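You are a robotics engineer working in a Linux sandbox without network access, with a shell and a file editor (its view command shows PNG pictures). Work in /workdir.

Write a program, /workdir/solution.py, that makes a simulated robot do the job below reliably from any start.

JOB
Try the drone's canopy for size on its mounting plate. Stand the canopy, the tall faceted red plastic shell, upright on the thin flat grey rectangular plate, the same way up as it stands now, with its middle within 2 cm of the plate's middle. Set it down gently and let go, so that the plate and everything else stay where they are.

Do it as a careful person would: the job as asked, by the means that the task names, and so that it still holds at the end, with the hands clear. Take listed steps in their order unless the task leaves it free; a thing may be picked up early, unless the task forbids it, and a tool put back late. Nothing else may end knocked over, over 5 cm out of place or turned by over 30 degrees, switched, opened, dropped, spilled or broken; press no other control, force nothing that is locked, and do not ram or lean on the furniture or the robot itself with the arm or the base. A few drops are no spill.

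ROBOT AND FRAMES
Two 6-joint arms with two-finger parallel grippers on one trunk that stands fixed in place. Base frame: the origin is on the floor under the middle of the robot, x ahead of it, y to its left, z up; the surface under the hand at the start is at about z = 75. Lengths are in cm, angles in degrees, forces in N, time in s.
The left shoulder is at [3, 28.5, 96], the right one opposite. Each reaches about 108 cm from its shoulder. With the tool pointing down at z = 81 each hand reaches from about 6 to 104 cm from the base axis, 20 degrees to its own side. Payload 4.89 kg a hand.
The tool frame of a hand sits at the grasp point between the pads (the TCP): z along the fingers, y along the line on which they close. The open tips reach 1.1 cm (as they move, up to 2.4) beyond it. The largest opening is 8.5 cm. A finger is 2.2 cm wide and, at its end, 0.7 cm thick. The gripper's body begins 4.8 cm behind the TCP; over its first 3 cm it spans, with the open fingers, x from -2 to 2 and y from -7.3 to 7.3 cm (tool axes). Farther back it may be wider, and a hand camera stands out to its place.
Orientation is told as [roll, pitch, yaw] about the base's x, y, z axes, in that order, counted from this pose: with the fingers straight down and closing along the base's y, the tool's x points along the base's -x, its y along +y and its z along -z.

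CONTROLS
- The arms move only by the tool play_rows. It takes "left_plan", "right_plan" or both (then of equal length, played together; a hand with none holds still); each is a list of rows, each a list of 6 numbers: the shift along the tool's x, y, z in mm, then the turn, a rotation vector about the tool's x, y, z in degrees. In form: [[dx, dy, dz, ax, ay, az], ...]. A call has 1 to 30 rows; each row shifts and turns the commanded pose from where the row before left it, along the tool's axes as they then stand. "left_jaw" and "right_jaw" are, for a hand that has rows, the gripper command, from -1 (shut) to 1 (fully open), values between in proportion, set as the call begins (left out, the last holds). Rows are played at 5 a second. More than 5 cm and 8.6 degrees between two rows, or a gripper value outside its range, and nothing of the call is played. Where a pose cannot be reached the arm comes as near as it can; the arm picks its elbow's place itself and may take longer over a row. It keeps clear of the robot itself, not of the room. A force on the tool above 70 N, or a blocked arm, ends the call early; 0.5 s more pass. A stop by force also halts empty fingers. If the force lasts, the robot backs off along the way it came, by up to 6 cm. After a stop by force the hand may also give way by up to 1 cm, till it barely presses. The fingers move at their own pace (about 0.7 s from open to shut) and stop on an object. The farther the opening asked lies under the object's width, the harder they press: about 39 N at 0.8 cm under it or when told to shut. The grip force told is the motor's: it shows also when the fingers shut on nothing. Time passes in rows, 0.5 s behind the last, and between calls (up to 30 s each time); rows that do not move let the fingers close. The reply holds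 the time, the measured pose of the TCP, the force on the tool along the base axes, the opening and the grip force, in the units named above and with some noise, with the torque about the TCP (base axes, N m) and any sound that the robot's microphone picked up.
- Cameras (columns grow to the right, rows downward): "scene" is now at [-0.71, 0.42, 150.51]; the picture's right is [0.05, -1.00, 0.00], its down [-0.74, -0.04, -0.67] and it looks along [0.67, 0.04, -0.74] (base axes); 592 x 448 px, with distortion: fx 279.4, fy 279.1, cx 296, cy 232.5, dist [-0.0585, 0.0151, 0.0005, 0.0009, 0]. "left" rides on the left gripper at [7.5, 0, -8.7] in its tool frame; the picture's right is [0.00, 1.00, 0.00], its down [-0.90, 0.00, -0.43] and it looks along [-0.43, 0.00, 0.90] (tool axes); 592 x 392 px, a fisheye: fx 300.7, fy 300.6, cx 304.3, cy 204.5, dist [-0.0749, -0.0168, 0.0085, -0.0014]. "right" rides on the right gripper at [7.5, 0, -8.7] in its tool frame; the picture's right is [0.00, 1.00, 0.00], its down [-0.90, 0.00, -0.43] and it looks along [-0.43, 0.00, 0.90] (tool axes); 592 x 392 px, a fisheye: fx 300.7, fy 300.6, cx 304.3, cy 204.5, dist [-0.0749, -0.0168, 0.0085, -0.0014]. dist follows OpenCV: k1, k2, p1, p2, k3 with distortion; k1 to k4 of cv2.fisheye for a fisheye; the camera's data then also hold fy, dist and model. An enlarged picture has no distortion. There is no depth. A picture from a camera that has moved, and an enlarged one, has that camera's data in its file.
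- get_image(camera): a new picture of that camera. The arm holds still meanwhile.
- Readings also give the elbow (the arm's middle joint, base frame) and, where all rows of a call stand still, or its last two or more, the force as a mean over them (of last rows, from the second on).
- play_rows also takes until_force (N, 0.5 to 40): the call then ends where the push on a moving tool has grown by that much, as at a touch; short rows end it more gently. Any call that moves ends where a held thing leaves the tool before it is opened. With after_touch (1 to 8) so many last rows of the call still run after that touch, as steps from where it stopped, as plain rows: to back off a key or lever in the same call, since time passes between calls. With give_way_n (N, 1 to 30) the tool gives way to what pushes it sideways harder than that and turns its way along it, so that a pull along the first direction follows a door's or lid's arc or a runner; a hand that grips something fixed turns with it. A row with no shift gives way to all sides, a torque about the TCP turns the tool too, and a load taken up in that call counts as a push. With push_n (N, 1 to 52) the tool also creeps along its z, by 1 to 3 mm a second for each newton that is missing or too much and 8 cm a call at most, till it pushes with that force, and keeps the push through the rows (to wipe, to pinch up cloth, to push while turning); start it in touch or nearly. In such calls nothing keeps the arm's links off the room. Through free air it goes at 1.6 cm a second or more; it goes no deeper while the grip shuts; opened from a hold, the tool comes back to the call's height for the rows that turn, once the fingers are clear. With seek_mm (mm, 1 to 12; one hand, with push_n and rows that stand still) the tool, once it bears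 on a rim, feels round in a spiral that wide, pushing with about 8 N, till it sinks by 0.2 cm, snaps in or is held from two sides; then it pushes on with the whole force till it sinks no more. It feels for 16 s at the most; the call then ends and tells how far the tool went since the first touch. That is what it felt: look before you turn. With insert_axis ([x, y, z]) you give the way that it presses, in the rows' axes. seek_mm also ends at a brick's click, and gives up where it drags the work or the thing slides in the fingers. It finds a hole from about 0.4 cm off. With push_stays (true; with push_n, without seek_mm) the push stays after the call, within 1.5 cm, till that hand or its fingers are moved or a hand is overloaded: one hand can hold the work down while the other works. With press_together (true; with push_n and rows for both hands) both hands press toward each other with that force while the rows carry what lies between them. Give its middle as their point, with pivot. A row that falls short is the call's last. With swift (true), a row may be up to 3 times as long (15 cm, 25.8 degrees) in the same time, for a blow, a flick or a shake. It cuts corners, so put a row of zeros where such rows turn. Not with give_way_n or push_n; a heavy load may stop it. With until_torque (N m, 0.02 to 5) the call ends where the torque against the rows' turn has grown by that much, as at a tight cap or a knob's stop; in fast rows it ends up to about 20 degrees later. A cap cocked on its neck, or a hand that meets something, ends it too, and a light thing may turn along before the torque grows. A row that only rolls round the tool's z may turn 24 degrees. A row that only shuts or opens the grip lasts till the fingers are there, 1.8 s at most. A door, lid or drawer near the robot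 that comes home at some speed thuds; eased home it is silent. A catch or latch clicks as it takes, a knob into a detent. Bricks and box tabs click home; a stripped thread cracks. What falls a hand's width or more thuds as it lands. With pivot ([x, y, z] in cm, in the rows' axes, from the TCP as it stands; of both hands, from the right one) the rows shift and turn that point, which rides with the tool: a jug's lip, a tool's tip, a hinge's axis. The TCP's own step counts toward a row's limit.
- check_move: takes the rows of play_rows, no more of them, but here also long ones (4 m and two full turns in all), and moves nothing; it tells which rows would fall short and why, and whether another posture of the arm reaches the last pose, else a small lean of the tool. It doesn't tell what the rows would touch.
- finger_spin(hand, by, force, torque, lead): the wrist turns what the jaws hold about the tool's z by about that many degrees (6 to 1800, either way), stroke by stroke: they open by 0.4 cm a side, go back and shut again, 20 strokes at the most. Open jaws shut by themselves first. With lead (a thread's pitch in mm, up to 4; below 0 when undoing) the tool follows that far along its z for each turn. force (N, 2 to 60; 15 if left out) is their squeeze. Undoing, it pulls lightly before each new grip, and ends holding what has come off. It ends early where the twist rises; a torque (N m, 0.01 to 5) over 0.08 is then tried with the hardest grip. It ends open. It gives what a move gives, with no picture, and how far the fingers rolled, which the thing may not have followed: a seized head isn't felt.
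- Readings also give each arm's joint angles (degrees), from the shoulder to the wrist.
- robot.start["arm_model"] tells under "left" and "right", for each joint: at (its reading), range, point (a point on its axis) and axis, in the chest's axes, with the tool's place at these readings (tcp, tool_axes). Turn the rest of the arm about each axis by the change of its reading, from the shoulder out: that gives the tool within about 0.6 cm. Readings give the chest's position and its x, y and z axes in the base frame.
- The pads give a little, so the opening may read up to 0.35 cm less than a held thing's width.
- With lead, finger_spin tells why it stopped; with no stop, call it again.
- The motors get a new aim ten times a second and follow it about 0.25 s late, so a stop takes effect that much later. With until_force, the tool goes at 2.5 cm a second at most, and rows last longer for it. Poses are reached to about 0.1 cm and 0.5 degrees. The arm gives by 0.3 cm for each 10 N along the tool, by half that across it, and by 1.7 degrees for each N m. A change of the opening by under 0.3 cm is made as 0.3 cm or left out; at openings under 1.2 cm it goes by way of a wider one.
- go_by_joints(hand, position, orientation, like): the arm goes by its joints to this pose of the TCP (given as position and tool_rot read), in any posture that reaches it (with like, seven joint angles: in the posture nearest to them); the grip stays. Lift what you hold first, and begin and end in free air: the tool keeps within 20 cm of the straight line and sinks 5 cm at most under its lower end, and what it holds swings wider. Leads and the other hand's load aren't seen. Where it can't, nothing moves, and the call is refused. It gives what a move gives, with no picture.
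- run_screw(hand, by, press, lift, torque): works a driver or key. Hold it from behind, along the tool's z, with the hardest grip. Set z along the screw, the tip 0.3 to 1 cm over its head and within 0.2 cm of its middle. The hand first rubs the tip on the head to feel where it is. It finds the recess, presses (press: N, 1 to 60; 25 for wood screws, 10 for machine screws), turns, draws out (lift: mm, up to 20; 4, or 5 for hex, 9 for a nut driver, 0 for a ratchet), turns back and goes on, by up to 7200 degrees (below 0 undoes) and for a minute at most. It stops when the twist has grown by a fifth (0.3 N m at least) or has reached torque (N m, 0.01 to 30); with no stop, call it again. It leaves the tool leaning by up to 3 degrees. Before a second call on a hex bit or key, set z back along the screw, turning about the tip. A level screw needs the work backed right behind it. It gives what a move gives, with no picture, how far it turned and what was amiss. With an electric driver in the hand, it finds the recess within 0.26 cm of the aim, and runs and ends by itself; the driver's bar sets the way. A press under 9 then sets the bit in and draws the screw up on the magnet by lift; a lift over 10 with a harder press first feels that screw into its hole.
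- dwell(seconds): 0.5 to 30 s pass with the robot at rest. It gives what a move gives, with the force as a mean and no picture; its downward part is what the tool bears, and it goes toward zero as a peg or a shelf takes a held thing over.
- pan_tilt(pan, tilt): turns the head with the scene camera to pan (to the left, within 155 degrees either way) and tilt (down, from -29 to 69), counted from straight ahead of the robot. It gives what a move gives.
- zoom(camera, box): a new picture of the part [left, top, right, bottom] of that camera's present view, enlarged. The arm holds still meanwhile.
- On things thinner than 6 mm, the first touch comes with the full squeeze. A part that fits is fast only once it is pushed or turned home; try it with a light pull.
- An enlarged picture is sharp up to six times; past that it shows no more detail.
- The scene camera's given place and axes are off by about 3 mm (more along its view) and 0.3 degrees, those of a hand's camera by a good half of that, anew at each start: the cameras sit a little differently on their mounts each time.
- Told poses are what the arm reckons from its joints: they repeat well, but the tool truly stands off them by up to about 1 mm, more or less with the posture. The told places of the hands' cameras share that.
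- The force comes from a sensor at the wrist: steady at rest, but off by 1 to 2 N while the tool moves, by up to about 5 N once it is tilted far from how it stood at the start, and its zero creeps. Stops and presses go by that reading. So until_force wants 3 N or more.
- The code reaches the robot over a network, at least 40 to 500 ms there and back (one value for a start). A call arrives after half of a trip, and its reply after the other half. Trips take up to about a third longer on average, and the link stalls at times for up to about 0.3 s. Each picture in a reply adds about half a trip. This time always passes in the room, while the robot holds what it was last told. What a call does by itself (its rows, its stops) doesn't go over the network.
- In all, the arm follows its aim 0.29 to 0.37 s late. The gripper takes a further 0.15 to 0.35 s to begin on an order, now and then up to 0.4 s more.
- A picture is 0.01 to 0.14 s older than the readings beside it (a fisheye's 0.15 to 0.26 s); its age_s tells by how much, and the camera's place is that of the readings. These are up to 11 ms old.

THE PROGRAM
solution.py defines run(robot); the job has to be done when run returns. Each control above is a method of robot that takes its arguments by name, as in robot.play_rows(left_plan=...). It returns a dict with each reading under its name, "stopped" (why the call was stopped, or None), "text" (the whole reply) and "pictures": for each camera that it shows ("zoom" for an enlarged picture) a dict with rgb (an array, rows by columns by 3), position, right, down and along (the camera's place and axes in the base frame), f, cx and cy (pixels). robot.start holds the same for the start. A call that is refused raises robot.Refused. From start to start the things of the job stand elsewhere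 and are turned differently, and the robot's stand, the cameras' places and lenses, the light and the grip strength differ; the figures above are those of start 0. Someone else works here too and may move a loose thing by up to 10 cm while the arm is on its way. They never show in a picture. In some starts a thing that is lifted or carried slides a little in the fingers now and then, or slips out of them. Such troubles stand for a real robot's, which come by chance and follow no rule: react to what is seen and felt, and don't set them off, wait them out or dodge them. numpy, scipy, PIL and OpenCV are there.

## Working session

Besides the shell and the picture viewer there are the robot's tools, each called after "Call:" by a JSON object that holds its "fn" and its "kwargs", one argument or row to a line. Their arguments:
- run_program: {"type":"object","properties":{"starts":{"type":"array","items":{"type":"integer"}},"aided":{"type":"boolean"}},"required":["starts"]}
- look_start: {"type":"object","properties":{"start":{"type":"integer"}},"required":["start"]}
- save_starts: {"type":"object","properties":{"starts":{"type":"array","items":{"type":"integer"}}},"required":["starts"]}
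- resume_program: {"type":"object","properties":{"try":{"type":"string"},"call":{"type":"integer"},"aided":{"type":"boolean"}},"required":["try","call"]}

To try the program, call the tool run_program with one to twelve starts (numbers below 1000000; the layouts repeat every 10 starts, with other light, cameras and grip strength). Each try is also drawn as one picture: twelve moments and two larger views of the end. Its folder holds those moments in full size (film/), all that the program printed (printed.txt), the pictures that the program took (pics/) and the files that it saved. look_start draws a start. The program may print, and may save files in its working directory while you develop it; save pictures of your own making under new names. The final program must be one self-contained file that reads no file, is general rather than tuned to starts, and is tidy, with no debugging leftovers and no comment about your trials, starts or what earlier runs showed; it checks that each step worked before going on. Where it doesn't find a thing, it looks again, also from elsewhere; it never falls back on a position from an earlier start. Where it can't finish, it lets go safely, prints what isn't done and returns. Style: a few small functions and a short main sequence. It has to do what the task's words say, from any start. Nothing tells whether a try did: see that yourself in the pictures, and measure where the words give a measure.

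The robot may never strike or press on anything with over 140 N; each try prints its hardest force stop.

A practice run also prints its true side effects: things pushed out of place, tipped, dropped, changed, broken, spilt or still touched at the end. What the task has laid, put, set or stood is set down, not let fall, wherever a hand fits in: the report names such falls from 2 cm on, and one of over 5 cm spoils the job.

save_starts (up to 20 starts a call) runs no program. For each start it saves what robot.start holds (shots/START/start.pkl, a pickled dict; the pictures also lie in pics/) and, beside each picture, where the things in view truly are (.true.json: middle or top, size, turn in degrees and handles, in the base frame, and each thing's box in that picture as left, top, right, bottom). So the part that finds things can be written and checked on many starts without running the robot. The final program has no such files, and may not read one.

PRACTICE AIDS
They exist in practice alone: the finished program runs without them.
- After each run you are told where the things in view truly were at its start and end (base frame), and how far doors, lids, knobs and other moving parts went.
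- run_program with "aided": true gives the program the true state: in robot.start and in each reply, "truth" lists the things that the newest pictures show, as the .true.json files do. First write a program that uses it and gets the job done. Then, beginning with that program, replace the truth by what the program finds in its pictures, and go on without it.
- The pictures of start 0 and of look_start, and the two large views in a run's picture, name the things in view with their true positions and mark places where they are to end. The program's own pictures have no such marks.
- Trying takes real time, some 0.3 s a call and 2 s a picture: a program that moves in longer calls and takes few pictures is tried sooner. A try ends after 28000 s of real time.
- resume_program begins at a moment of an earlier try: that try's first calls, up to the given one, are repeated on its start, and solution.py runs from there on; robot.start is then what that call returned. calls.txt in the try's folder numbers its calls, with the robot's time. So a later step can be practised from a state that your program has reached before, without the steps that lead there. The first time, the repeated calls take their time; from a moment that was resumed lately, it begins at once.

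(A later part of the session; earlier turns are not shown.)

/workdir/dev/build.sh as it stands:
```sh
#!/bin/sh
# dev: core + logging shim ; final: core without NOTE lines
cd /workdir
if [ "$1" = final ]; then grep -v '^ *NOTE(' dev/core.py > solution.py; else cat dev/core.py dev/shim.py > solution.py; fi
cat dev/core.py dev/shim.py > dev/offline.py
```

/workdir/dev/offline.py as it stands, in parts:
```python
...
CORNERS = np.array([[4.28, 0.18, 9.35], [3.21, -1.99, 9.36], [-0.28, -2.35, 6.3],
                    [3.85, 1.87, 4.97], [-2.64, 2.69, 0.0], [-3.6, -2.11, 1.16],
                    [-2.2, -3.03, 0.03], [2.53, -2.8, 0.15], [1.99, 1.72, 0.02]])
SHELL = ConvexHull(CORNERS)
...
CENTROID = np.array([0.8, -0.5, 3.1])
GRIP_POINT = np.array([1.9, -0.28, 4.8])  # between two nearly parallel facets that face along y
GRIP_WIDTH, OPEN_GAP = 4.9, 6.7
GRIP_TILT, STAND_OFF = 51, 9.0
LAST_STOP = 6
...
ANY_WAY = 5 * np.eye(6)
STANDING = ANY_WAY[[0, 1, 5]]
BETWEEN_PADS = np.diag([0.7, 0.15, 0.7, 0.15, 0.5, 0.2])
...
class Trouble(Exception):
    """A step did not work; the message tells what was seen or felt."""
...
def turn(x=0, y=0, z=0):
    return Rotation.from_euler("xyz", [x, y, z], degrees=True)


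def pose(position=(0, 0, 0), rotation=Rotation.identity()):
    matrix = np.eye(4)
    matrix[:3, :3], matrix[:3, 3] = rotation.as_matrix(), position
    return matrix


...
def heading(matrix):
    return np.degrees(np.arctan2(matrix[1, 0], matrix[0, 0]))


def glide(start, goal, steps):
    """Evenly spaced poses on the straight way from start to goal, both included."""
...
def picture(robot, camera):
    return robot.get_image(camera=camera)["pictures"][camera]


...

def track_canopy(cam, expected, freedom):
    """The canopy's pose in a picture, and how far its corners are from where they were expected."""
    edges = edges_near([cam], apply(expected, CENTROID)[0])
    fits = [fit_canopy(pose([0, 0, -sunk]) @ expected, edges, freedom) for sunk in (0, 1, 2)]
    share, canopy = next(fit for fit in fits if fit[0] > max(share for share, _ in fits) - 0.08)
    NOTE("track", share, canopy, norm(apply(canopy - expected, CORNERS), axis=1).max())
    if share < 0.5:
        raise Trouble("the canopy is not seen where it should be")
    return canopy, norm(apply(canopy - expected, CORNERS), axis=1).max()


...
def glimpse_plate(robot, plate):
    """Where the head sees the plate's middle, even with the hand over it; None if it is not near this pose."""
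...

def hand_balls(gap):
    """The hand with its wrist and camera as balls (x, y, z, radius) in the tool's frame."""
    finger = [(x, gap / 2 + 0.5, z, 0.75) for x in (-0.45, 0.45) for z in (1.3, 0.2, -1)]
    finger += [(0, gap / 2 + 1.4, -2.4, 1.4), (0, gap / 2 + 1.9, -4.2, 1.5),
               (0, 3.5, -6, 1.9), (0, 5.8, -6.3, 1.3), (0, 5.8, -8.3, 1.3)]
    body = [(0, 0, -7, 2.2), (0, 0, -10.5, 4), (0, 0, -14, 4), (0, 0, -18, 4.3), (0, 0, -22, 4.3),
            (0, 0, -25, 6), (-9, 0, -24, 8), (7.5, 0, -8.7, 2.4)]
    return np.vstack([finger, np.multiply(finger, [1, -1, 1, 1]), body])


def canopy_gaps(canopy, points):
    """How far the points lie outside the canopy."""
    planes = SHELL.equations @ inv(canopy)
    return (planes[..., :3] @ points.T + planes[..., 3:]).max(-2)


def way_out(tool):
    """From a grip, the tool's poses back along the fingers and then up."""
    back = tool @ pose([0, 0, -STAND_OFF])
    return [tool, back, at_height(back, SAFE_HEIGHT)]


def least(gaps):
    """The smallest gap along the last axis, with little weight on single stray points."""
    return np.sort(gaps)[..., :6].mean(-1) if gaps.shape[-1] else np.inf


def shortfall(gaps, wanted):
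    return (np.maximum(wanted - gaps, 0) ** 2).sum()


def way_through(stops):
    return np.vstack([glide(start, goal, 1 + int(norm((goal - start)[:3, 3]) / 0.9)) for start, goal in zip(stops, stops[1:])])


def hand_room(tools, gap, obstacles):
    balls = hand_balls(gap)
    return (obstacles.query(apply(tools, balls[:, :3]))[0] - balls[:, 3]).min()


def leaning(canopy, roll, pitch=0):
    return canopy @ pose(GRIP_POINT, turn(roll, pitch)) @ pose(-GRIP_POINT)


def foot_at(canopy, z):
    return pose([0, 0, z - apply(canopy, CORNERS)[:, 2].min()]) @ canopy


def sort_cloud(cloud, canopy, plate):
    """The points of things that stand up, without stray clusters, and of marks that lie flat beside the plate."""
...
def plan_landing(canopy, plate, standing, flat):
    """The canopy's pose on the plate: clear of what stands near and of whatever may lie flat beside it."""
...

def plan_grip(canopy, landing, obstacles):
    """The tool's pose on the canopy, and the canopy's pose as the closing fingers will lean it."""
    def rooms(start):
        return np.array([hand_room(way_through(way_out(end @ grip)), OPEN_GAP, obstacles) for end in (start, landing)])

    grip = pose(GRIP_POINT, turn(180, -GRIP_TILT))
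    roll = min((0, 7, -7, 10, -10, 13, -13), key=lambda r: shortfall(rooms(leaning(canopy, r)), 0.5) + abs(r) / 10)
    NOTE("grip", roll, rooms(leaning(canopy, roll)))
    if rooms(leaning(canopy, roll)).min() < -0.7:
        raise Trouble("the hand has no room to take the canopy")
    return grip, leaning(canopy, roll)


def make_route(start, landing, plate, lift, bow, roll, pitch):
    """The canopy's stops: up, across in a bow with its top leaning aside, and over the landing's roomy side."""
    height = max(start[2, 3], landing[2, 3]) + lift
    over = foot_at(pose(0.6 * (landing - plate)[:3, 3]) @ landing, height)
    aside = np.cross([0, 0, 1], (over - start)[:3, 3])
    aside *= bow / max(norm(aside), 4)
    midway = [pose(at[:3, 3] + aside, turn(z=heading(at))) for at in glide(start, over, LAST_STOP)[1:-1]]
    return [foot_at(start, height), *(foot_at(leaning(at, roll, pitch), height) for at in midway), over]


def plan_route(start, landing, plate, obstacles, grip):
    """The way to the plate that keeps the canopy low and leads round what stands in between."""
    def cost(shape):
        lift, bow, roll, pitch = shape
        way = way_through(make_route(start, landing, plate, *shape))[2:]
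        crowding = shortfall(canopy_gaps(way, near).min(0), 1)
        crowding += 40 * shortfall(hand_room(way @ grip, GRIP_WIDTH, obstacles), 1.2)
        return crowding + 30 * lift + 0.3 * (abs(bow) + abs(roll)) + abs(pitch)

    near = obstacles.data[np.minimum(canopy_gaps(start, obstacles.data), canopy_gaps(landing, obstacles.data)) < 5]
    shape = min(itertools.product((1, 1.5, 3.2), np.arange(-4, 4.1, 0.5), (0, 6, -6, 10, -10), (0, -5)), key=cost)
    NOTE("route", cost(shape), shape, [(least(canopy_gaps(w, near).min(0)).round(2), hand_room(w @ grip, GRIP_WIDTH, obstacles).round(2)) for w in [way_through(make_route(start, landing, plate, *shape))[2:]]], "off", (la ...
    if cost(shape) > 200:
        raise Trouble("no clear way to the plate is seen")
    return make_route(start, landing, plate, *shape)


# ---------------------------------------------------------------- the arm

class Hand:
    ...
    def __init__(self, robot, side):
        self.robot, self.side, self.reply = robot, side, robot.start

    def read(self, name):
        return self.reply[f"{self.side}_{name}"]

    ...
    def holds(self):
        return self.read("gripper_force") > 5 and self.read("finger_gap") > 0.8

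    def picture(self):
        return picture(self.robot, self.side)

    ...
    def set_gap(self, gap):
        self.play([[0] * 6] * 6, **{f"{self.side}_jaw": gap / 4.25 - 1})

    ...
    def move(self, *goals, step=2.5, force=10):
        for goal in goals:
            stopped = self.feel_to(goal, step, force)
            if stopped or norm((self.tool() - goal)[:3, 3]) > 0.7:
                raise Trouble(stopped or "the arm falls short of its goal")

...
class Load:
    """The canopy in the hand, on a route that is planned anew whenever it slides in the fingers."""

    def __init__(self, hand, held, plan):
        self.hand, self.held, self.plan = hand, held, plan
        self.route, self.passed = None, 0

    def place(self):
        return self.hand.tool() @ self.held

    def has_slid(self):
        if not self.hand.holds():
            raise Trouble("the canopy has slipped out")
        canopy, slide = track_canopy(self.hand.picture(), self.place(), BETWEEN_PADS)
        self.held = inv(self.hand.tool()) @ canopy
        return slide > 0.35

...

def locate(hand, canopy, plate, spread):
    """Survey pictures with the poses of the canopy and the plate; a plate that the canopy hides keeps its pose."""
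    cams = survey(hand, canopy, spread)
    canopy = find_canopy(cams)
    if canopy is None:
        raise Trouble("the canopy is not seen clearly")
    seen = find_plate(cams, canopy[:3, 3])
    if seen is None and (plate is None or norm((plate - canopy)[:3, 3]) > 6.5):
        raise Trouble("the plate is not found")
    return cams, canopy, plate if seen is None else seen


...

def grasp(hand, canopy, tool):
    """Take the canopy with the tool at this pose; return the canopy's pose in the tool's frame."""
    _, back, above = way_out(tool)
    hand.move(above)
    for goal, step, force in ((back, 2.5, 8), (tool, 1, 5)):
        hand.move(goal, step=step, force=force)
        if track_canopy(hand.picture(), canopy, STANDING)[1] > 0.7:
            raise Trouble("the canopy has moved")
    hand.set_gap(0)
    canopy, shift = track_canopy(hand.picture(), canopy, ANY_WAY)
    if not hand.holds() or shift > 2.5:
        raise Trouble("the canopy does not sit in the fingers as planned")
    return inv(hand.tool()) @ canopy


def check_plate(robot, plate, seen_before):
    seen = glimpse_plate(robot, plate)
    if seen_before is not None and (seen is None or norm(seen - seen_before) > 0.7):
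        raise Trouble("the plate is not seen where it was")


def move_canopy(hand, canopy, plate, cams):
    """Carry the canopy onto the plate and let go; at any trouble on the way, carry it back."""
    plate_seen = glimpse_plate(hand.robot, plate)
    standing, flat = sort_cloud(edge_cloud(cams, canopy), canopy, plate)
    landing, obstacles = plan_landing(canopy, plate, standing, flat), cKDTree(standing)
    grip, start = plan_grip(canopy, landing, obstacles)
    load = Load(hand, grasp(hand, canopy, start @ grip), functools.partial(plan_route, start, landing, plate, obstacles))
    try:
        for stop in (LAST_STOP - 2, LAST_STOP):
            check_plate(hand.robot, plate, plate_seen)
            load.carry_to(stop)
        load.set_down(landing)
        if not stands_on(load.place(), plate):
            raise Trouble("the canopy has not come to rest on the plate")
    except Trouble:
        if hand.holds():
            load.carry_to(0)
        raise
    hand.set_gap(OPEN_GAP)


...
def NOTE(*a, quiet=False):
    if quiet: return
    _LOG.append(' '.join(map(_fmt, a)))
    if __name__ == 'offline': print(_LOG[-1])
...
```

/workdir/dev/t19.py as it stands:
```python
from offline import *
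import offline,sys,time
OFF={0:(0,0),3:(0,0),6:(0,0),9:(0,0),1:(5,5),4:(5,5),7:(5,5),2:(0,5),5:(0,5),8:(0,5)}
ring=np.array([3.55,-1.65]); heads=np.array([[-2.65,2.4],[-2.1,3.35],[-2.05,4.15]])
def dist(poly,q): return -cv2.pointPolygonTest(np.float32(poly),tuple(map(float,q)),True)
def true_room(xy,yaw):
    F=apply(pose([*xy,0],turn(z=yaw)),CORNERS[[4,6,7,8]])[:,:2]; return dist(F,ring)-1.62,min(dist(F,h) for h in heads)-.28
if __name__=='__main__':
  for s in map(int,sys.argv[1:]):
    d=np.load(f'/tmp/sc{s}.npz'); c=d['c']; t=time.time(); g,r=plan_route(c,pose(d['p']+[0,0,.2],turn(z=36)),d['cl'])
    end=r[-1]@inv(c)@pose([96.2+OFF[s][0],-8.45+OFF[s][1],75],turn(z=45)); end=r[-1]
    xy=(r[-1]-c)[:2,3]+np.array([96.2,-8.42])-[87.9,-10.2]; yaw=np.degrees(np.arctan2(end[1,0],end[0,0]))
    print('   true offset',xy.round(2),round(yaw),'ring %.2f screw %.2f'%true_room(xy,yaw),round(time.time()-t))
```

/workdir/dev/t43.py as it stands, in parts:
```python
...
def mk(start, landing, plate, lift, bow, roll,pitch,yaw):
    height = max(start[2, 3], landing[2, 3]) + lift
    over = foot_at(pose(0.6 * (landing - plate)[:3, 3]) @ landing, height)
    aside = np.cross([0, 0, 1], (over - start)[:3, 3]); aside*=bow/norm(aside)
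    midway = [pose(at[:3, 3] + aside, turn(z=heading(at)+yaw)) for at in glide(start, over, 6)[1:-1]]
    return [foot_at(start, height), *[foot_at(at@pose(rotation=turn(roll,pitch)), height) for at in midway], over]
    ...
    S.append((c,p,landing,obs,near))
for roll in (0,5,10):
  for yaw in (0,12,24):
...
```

View /tmp/m.png

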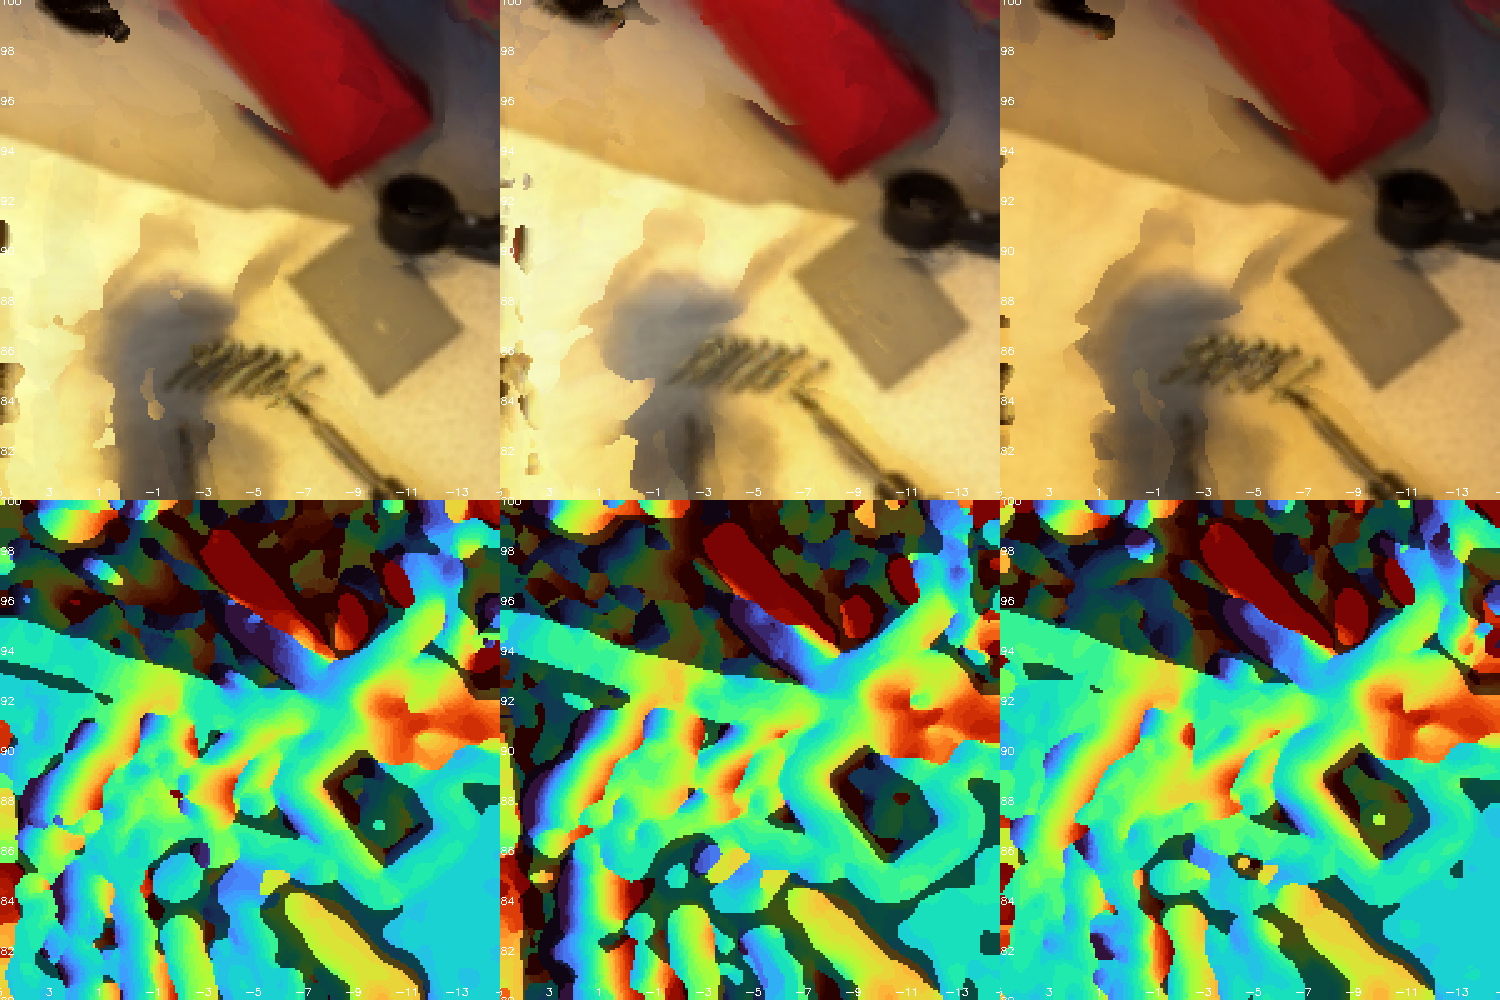

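```bash
cd /workdir/dev
cat > toy2.py <<'E'
import mujoco, numpy as np
from offline import CORNERS, pose, turn, apply, foot_at, Rotation, inv, SHELL
V=' '.join(f'{v/100:.5f}' for v in CORNERS.ravel())
XML=f'''<mujoco><option timestep="0.002" cone="elliptic" impratio="5"/><default><geom solref="0.008 1" friction="0.8 0.005 0.0001"/></default>
<asset><mesh name="c" vertex="{V}"/></asset><worldbody>
<geom type="plane" size="1 1 .1" pos="0 0 .75"/>
<body name="l" mocap="true"><geom name="l" type="box" size=".011 .003 .0185" priority="1"/></body>
<body name="r" mocap="true"><geom name="r" type="box" size=".011 .003 .0185" priority="1"/></body>
<geom type="box" size=".2 .4 .01" pos=".722 -.009 .7455" euler="0 0 -14.5"/>
<geom type="box" size=".03 .022 .001" pos=".879 -.102 .757" euler="0 0 38"/>
<geom type="capsule" size=".01" fromto=".908 -.064 .754 .88 -.04 .7555"/>
<geom type="capsule" size=".01" fromto=".92 -.015 .7555 .87 .01 .7555"/>
<geom type="cylinder" size=".0162 .015" pos=".9145 -.1185 .7655"/>
<body name="c"><freejoint/><geom type="mesh" mesh="c" mass="0.04"/></body></worldbody></mujoco>'''
m=mujoco.MjModel.from_xml_string(XML); d=mujoco.MjData(m)
def quat(T): return np.roll(Rotation.from_matrix(T[:3,:3]).as_quat(),1)
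g=np.mgrid[-1.1:1.11:.2,-2.6:1.11:.2].reshape(2,-1).T
def span(G):
    P=SHELL.equations@G; c=P[:,0]*g[:,:1]+P[:,2]*g[:,1:]+P[:,3]; b=-c/P[:,1]
    hi=np.where(P[:,1]>0,b,99).min(1); lo=np.where(P[:,1]<0,b,-99).max(1); ok=hi>lo
    return lo[ok].min(),hi[ok].max()
def drop(x,y,h,roll,pitch,gp,tilt,mode,rng,yaw=0):
    mujoco.mj_resetData(m,d)
    C=foot_at(pose([x+rng.normal()*.4,y+rng.normal()*.2,0],turn(roll+rng.normal()*1.2,pitch+rng.normal()*1.2,45+(96-x)+yaw)),h+rng.normal()*.1)
    d.qpos[:3]=C[:3,3]/100; d.qpos[3:]=quat(C)
    G=pose([gp[0],0,gp[1]]+rng.normal(size=3)*[.15,0,.15],turn(180,-tilt)); T=C@G; lo,hi=span(G)
    m.geom_friction[1:3,0]=0.02 if mode=='slick' else 1.0
    for i in range(500):
        if i<60:
            o={'slick':0.005,'open':min(.2,i*.005),'loose':0.03}[mode]
            for k,yy in ((0,hi+o+.3),(1,lo-o-.3)):
                F=T@pose([0,yy,-.75]); d.mocap_pos[k]=F[:3,3]/100; d.mocap_quat[k]=quat(F)
        mujoco.mj_step(m,d)
    return Rotation.from_quat(np.roll(d.qpos[3:],-1)).as_matrix()[2,2]<.8
STOPS=[(94.8,-6.8),(93.4,-5.3),(91.7,-5.6),(90,-5.9),(88.3,-6.3),(86.6,-6.7)]
if __name__=='__main__':
    import sys
    rng=np.random.default_rng(0)
    for mode in sys.argv[1:]:
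        print(mode,'topples of 6 per stop')
        for gp in ((1.9,4.8),(1.3,4.2),(1.9,3.8),(.7,3.6),(1.3,3.2),(0,3),(.7,2.6)):
          for roll,pitch in ((10,0),(0,0),(5,7)):
            print(gp,roll,pitch,''.join(str(sum(drop(x,y,76.8,roll,pitch,gp,53,mode,rng) for _ in range(6))) for x,y in STOPS),end=' | ',flush=True)
          print()
E
time (python3 toy2.py slick > /tmp/a.txt & python3 toy2.py open > /tmp/b.txt; wait); cat /tmp/a.txt /tmp/b.txt
```

```text
slick topples of 6 per stop
(1.9, 4.8) 10 0 254201 | (1.9, 4.8) 0 0 122000 | (1.9, 4.8) 5 7 130200 | 
(1.3, 4.2) 10 0 553400 | (1.3, 4.2) 0 0 655200 | (1.3, 4.2) 5 7 362310 | 
(1.9, 3.8) 10 0 365300 | (1.9, 3.8) 0 0 241100 | (1.9, 3.8) 5 7 241600 | 
(0.7, 3.6) 10 0 565502 | (0.7, 3.6) 0 0 450100 | (0.7, 3.6) 5 7 463400 | 
(1.3, 3.2) 10 0 642000 | (1.3, 3.2) 0 0 320000 | (1.3, 3.2) 5 7 263300 | 
(0, 3) 10 0 664200 | (0, 3) 0 0 440000 | (0, 3) 5 7 464300 | 
(0.7, 2.6) 10 0 340000 | (0.7, 2.6) 0 0 521000 | (0.7, 2.6) 5 7 220000 | 
open topples of 6 per stop
(1.9, 4.8) 10 0 564600 | (1.9, 4.8) 0 0 232500 | (1.9, 4.8) 5 7 552600 | 
(1.3, 4.2) 10 0 466600 | (1.3, 4.2) 0 0 653600 | (1.3, 4.2) 5 7 243620 | 
(1.9, 3.8) 10 0 566600 | (1.9, 3.8) 0 0 131400 | (1.9, 3.8) 5 7 461610 | 
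(0.7, 3.6) 10 0 566600 | (0.7, 3.6) 0 0 421600 | (0.7, 3.6) 5 7 463600 | 
(1.3, 3.2) 10 0 655600 | (1.3, 3.2) 0 0 350600 | (1.3, 3.2) 5 7 463620 | 
(0, 3) 10 0 356600 | (0, 3) 0 0 360000 | (0, 3) 5 7 463500 | 
(0.7, 2.6) 10 0 465600 | (0.7, 2.6) 0 0 450400 | (0.7, 2.6) 5 7 462510 | 
real	0m8.639s
user	0m16.922s
sys	0m0.112s
```

```bash
cd /workdir/dev; cat > toy3.py <<'E'
from toy2 import *
import sys
rng=np.random.default_rng(0)
def clear_h(x,y,roll,pitch,yaw):
    d.mocap_pos[:]=5
    for h in np.arange(75,78,.1):
        C=foot_at(pose([x,y,0],turn(roll,pitch,45+96-x+yaw)),h+.01); d.qpos[:3]=C[:3,3]/100; d.qpos[3:]=quat(C); mujoco.mj_forward(m,d)
        if not any(m.geom_type[g]!=5 and m.geom_type[g2]!=5 for g,g2 in d.contact.geom): return h
    return 78
mode=sys.argv[1]; print(mode)
for yaw in (0,15):
  for roll in (-5,0,5):
    for pitch in (-4,0,5,10):
        hs=[clear_h(x,y,roll,pitch,yaw)+.35 for x,y in STOPS]
        r=[sum(drop(x,y,h,roll,pitch,(1.9,4.8),53,mode,rng,yaw) for _ in range(9)) for (x,y),h in zip(STOPS,hs)]
        print(yaw,roll,pitch,''.join(map(str,r)),sum(r),end=' | ')
    print(np.round(hs,1))
E
(python3 toy3.py slick > /tmp/a.txt & python3 toy3.py open > /tmp/b.txt; wait); cat /tmp/a.txt /tmp/b.txt; grep -h "left the tool" -r ../runs/01[123]*/log.txt | cut -c1-110
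```

```text
slick
0 -5 -4 445000 13 | 0 -5 0 246000 12 | 0 -5 5 354100 13 | 0 -5 10 010100 2 | [75.9 76.1 76.4 76.6 76.9 76.4]
0 0 -4 933100 16 | 0 0 0 230100 6 | 0 0 5 331300 10 | 0 0 10 330200 8 | [75.8 76.  76.3 76.6 76.8 76.7]
0 5 -4 453200 14 | 0 5 0 251400 12 | 0 5 5 460500 15 | 0 5 10 040400 8 | [75.4 75.7 76.  76.3 76.6 76.7]
15 -5 -4 091000 10 | 15 -5 0 021000 3 | 15 -5 5 032000 5 | 15 -5 10 033000 6 | [75.4 76.2 76.4 76.7 76.8 76.5]
15 0 -4 053000 8 | 15 0 0 052000 7 | 15 0 5 012000 3 | 15 0 10 020000 2 | [75.4 76.1 76.4 76.7 76.9 76.8]
15 5 -4 056500 16 | 15 5 0 064300 13 | 15 5 5 081200 11 | 15 5 10 032300 8 | [75.4 75.7 76.  76.3 76.6 76.8]
open
0 -5 -4 798100 25 | 0 -5 0 479000 20 | 0 -5 5 255100 13 | 0 -5 10 010300 4 | [75.9 76.1 76.4 76.6 76.9 76.4]
0 0 -4 546300 18 | 0 0 0 241200 9 | 0 0 5 020500 7 | 0 0 10 040400 8 | [75.8 76.  76.3 76.6 76.8 76.7]
0 5 -4 693900 27 | 0 5 0 260900 17 | 0 5 5 592900 25 | 0 5 10 481800 21 | [75.4 75.7 76.  76.3 76.6 76.7]
15 -5 -4 095000 14 | 15 -5 0 187000 16 | 15 -5 5 057000 12 | 15 -5 10 034000 7 | [75.4 76.2 76.4 76.7 76.8 76.5]
15 0 -4 088000 16 | 15 0 0 063000 9 | 15 0 5 031000 4 | 15 0 10 020000 2 | [75.4 76.1 76.4 76.7 76.9 76.8]
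15 5 -4 077500 19 | 15 5 0 065400 15 | 15 5 5 171600 15 | 15 5 10 161200 10 | [75.4 75.7 76.  76.3 76.6 76.8]
  30 t 92.80 [97.87, -2.26, 83.78] F [-1.6, 0.7, 1.4] gap 3.75 0.10 stopped in row 5 (right hand): the held th
PRINT Looking again: stopped in row 5 (right hand): the held thing left the tool; the commanded pose is now th
  30 t 93.50 [97.66, -7.3, 84.05] F [-0.2, -0.4, 2.8] gap 3.76 0.10 stopped in row 5 (right hand): the held th
PRINT Looking again: stopped in row 5 (right hand): the held thing left the tool; the commanded pose is now th
  81 t 218.30 [101.13, -0.01, 82.88] F [2.4, 0.6, 1.0] gap 3.64 3.30 stopped in row 8 (right hand): the held t
PRINT Looking again: stopped in row 8 (right hand): the held thing left the tool; the commanded pose is now th
  36 t 93.30 [93.38, -2.98, 83.9] F [-0.1, -0.5, 0.3] gap 3.81 0.10 stopped in row 6 (right hand): the held th
PRINT Looking again: stopped in row 6 (right hand): the held thing left the tool; the commanded pose is now th
  34 t 92.50 [95.72, -5.36, 82.13] F [-0.7, 0.0, 3.7] gap 4.12 0.10 stopped in row 7 (right hand): the held th
PRINT Looking again: stopped in row 7 (right hand): the held thing left the tool; the commanded pose is now th
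  126 t 293.00 [88.01, -7.07, 82.48] F [-1.2, 0.1, 3.5] gap 4.19 0.00 stopped in row 7 (right hand): the held 
PRINT Looking again: stopped in row 7 (right hand): the held thing left the tool; the commanded pose is now th
```

```bash
cd /workdir/dev; cat > t46.py <<'E'
exec(open('t43.py').read().split('for roll in (0,5,10)')[0])
from toy2 import span
for gx,gz in ((1.9,4.8),(1.4,4.8),(1.4,4.4),(0.9,4.5),(0.9,4.0),(0.4,4.2)):
  for tilt in (52,56,60):
    G=pose([gx,0,gz],turn(180,-tilt)); lo,hi=span(G); G=pose([gx,(lo+hi)/2,gz],turn(180,-tilt)); out=[]
    for c,p,landing,obs,near in S:
        o=[hand_room(way_through(way_out(e@G)),hi-lo+1.6,obs) for e in (c,landing)]
        o+=[hand_room(way_through(mk(c,landing,p,1,-3.2,roll,pitch,12))[2:]@G,hi-lo,obs) for roll,pitch in ((0,3),(0,7),(4,3),(4,7))]
        out.append(o)
    print(gx,gz,tilt,'w %.2f'%(hi-lo),np.median(out,0))
E
python3 t46.py
```

```text
1.9 4.8 52 w 4.68 [ 0.63  1.4  -0.5  -1.22  0.24 -0.51]
1.9 4.8 56 w 4.65 [ 0.57  1.43  0.04 -0.71  0.48  0.01]
1.9 4.8 60 w 4.63 [ 0.14  1.37  0.33 -0.22  0.8   0.34]
1.4 4.8 52 w 4.69 [ 0.52  1.35 -0.14 -0.86  0.46 -0.16]
1.4 4.8 56 w 4.70 [ 0.42  1.42  0.38 -0.37  0.76  0.36]
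1.4 4.8 60 w 4.70 [-0.08  1.38  0.68  0.19  1.13  0.62]
1.4 4.4 52 w 4.80 [ 0.28  0.99 -0.23 -0.98  0.16 -0.25]
1.4 4.4 56 w 4.77 [ 0.22  1.06  0.07 -0.44  0.52  0.09]
1.4 4.4 60 w 4.75 [-0.42  1.11  0.39 -0.06  0.87  0.37]
0.9 4.5 52 w 4.77 [ 0.29  1.    0.16 -0.62  0.5   0.13]
0.9 4.5 56 w 4.78 [ 0.14  1.03  0.46 -0.05  0.91  0.41]
0.9 4.5 60 w 4.78 [-0.55  1.1   0.8   0.29  1.28  0.78]
0.9 4.0 52 w 4.92 [ 0.02  0.52 -0.19 -0.65  0.18 -0.21]
0.9 4.0 56 w 4.89 [-0.23  0.57  0.11 -0.31  0.59  0.1 ]
0.9 4.0 60 w 4.88 [-0.97  0.64  0.55  0.    1.02  0.46]
0.4 4.2 52 w 4.85 [ 0.08  0.79  0.2  -0.3   0.64  0.17]
0.4 4.2 56 w 4.85 [-0.31  0.85  0.57  0.09  1.06  0.55]
0.4 4.2 60 w 4.86 [-1.03  0.87  1.03  0.45  1.34  0.94]
```

```bash
cd /workdir/dev; python3 - <<'E'
s=open('core.py').read()
def rep(a,b,cnt=1):
    global s
    assert s.count(a)==cnt,(a,s.count(a))
    s=s.replace(a,b)
rep("GRIP_POINT = np.array([1.9, -0.28, 4.8])","GRIP_POINT = np.array([1.6, -0.25, 4.8])")
rep("GRIP_WIDTH, OPEN_GAP = 4.9, 6.7\nGRIP_TILT, STAND_OFF = 51, 9.0","GRIP_WIDTH, OPEN_GAP = 4.7, 6.4\nGRIP_TILT, STAND_OFF = 53, 9.0")
rep('''def track_canopy(cam, expected, freedom):''','''def track_canopy(cam, expected, freedom, drops=(0,)):''')
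rep("for sunk in (0, 1, 2)]","for sunk in drops]")
rep("self.place(), BETWEEN_PADS)","self.place(), BETWEEN_PADS, drops=(0, 1, 2))")
rep('''def leaning(canopy, roll, pitch=0):
    return canopy @ pose(GRIP_POINT, turn(roll, pitch)) @ pose(-GRIP_POINT)
''','''def leaning(canopy, roll, pitch, yaw):
    return canopy @ pose(GRIP_POINT, turn(roll, pitch, yaw)) @ pose(-GRIP_POINT)
''')
a=s.index("def plan_grip("); b=s.index("# ---------------------------------------------------------------- the arm")
s=s[:a]+'''def plan_grip(canopy, landing, obstacles):
    """The canopy's pose as the closing fingers will lean it, where the hand has no room to come in straight."""
    def room(place):
        return hand_room(way_through(way_out(place @ GRIP)), OPEN_GAP, obstacles)

    def cost(lean):
        return shortfall(room(leaning(canopy, *lean)), 0.5) + norm(lean) / 12

    lean = min(itertools.product((0, 7, -7, 13, -13), [0], (0, 10, -10, 20, -20)), key=cost)
    NOTE("grip", lean, room(leaning(canopy, *lean)), room(landing))
    if min(room(leaning(canopy, *lean)), room(landing)) < -0.7:
        raise Trouble("the hand has no room to take the canopy")
    return leaning(canopy, *lean)


def make_route(start, landing, plate, lift, bow, roll, pitch, yaw):
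    """The canopy's stops: up, across in a bow with the hand leaning away from it, and over the landing's roomy side."""
    height = max(start[2, 3], landing[2, 3]) + lift
    over = foot_at(pose(0.6 * (landing - plate)[:3, 3]) @ landing, height)
    aside = np.cross((over - start)[:3, 3], [0, 0, 1])
    aside *= bow / max(norm(aside), 4)
    side = np.sign(aside @ landing[:3, 1])
    midway = [pose(at[:3, 3] + aside, turn(z=heading(at))) for at in glide(start, over, LAST_STOP)[1:-1]]
    return [foot_at(start, height), *(foot_at(leaning(at, side * roll, pitch, side * yaw), height) for at in midway), over]


def plan_route(start, landing, plate, obstacles, grip):
    """The way to the plate that keeps the canopy low and leads round what stands in between."""
    def cost(shape):
        lift, bow, roll, pitch, _ = shape
        way = way_through(make_route(start, landing, plate, *shape))[2:]
        crowding = shortfall(canopy_gaps(way, near).min(0), 1)
        crowding += 40 * shortfall(hand_room(way @ grip, GRIP_WIDTH, obstacles), 1.1)
        return crowding + 30 * lift + 0.3 * abs(bow) + 0.6 * roll + abs(pitch - 4)

    near = obstacles.data[np.minimum(canopy_gaps(start, obstacles.data), canopy_gaps(landing, obstacles.data)) < 5]
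    shape = min(itertools.product((1, 3.2), np.arange(-4, 4.1, 0.5), (0, 3, 6, 10), (4, 0, -4), (0, 12)), key=cost)
    NOTE("route", cost(shape), shape, [(least(canopy_gaps(w, near).min(0)).round(2), hand_room(w @ grip, GRIP_WIDTH, obstacles).round(2)) for w in [way_through(make_route(start, landing, plate, *shape))[2:]]], "off", (landing - plate)[:2, 3], heading(landing))
    if cost(shape) > 200:
        raise Trouble("no clear way to the plate is seen")
    return make_route(start, landing, plate, *shape)


'''+s[b:]
rep('''def hand_balls(gap):''','''GRIP = pose(GRIP_POINT, turn(180, -GRIP_TILT))


def hand_balls(gap):''')
rep('''    def __init__(self, hand, held, plan):
        self.hand, self.held, self.plan = hand, held, plan
''','''    def __init__(self, hand, plan):
        self.hand, self.held, self.plan = hand, inv(GRIP), plan
''')
rep('''        if not self.hand.holds():
            raise Trouble("the canopy has slipped out")
''','''        if not self.hand.holds():
            self.hand.set_gap(0)
        if not self.hand.holds():
            raise Trouble("the fingers do not hold the canopy")
''')
a=s.index("def grasp("); b=s.index("def check_plate(")
s=s[:a]+'''def grasp(hand, canopy, tool):
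    """Shut the fingers at this pose, after seeing on the way there that the canopy still stands as it did."""
    _, back, above = way_out(tool)
    hand.move(above)
    for goal, step, force in ((back, 2.5, 8), (tool, 1, 5)):
        hand.move(goal, step=step, force=force)
        if track_canopy(hand.picture(), canopy, STANDING)[1] > 0.7:
            raise Trouble("the canopy has moved")
    hand.set_gap(0)


'''+s[b:]
rep('''    seen = glimpse_plate(robot, plate)
    if seen_before is not None and (seen is None or norm(seen - seen_before) > 0.7):
        raise Trouble("the plate is not seen where it was")
''','''    if seen_before is not None:
        seen = glimpse_plate(robot, plate)
        if seen is None or norm(seen - seen_before) > 0.7:
            raise Trouble("the plate is not seen where it was")
''')
rep('''    plate_seen = glimpse_plate(hand.robot, plate)
''','''    plate_seen = None if hides(canopy, plate) else glimpse_plate(hand.robot, plate)
''')
rep('''    grip, start = plan_grip(canopy, landing, obstacles)
    load = Load(hand, grasp(hand, canopy, start @ grip), functools.partial(plan_route, start, landing, plate, obstacles))
''','''    start = plan_grip(canopy, landing, obstacles)
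    grasp(hand, canopy, start @ GRIP)
    load = Load(hand, functools.partial(plan_route, start, landing, plate, obstacles))
    load.has_slid()
''')
rep("(plate is None or norm((plate - canopy)[:3, 3]) > 6.5)","(plate is None or not hides(canopy, plate))")
rep('''def locate(hand''','''def hides(canopy, plate):
    return norm((plate - canopy)[:3, 3]) < 6.5


def locate(hand''')
open('core.py','w').write(s)
E
./build.sh; cat > t29.py <<'E'
import offline as O
from offline import *
from t19 import true_room
import glob,time,sys
np.set_printoptions(linewidth=220,suppress=True,legacy='1.25')
for f in (sorted(glob.glob('/tmp/s_*.npz'))[::2]+sorted(glob.glob('/tmp/r_*.npz'))+['/tmp/s_slip11.npz'])[int(sys.argv[1])::2]:
    d=np.load(f); c=d['c']; p=d['p']; t=time.time()
    standing, flat = sort_cloud(d['cl'], c, p)
    l, obs = plan_landing(c, p, standing, flat), cKDTree(standing)
    try:
        start=plan_grip(c,l,obs); plan_route(start,l,p,obs,GRIP)
        if len(sys.argv)>2: plan_route(start,l,p,obs,pose([0,0,1.5])@pose(GRIP_POINT,turn(0,4))@pose(-GRIP_POINT)@GRIP)
    except Trouble as e: print(e)
    print('  ',f[7:-4],round(time.time()-t))
E
python3 t29.py 0 s > /tmp/a.txt 2>&1 & python3 t29.py 1 > /tmp/b.txt 2>&1; wait; cat /tmp/a.txt /tmp/b.txt | sed 's/ off.*//' | tr '\n' ' ' | sed 's/grip/\ngrip/g'
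```

```text
grip (0, 0, 0) 0.14 1.35 route 40.63 (1, 3.5, 10, 4, 0) [(0.57, 1.06)] route 41.30 (1, 4.0, 3, 0, 12) [(0.54, 1.17)]    007_start1 10 
grip (0, 0, 0) 0.04 1.02 route 40.86 (1, 4.0, 10, 4, 12) [(0.54, 1.09)] route 42.72 (1, 4.0, 0, 0, 12) [(0.48, 1.2)]    007_start5 7 
grip (0, 0, 0) 0.23 1.12 route 55.97 (1, 3.0, 10, -4, 0) [(0.53, 1.89)] route 58.12 (1, 3.0, 10, -4, 0) [(0.53, 0.87)]    010_start0 7 
grip (0, 0, 0) -0.09 1.30 route 42.72 (1, 4.0, 10, 0, 0) [(0.66, 0.98)] route 42.98 (1, 4.0, 6, 0, 12) [(0.55, 1.1)]    011_start12 8 
grip (0, 0, 0) 0.26 1.24 route 40.33 (1, 3.5, 6, 4, 0) [(0.55, 0.95)] route 42.47 (1, 4.0, 3, 0, 12) [(0.56, 1.01)]    012_start13 8 
grip (0, 0, 0) 0.13 1.36 route 44.71 (1, 3.0, 10, 4, 0) [(0.51, 1.25)] route 45.92 (1, 3.5, 3, 0, 12) [(0.51, 0.95)]    013_start8 8 
grip (0, 0, 0) 4.47 1.01 route 34.98 (1, 0.5, 0, 4, 0) [(0.55, 2.79)] route 34.98 (1, 0.5, 0, 4, 0) [(0.55, 4.14)]    5_2 3 
grip (0, 0, 0) 0.05 1.21 route 39.67 (1, 3.5, 10, 4, 0) [(0.62, 0.95)]    007_start3 5 
grip (0, 0, 0) -0.16 0.89 route 58.51 (1, 3.0, 10, -4, 0) [(0.4, 2.03)]    007_start7 3 
grip (0, 0, 0) 0.08 1.29 route 43.06 (1, 3.5, 10, 4, 0) [(0.53, 1.06)]    011_start10 4 
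grip (0, 0, 0) 0.09 1.10 route 54.79 (1, 3.0, 10, -4, 0) [(0.52, 1.91)]    012_start11 5 
grip (0, 0, 0) 0.05 1.06 route 47.44 (1, 3.5, 10, 4, 0) [(0.47, 1.01)]    013_start11 4 
grip (13, 0, 10) -0.48 1.32 route 35.45 (1, 1.0, 0, 0, 0) [(0.72, 1.15)]    5_1 2 
grip (7, 0, 0) 0.10 1.39 route 49.54 (1, 0.5, 10, 0, 0) [(0.43, 0.99)]    slip11 4 
```

```bash
cd /workdir; wc -l dev/core.py; cat dev/build.sh
```

```text
660 dev/core.py
#!/bin/sh
# dev: core + logging shim ; final: core without NOTE lines
cd /workdir
if [ "$1" = final ]; then grep -v '^ *NOTE(' dev/core.py > solution.py; else cat dev/core.py dev/shim.py > solution.py; fi
cat dev/core.py dev/shim.py > dev/offline.py
```

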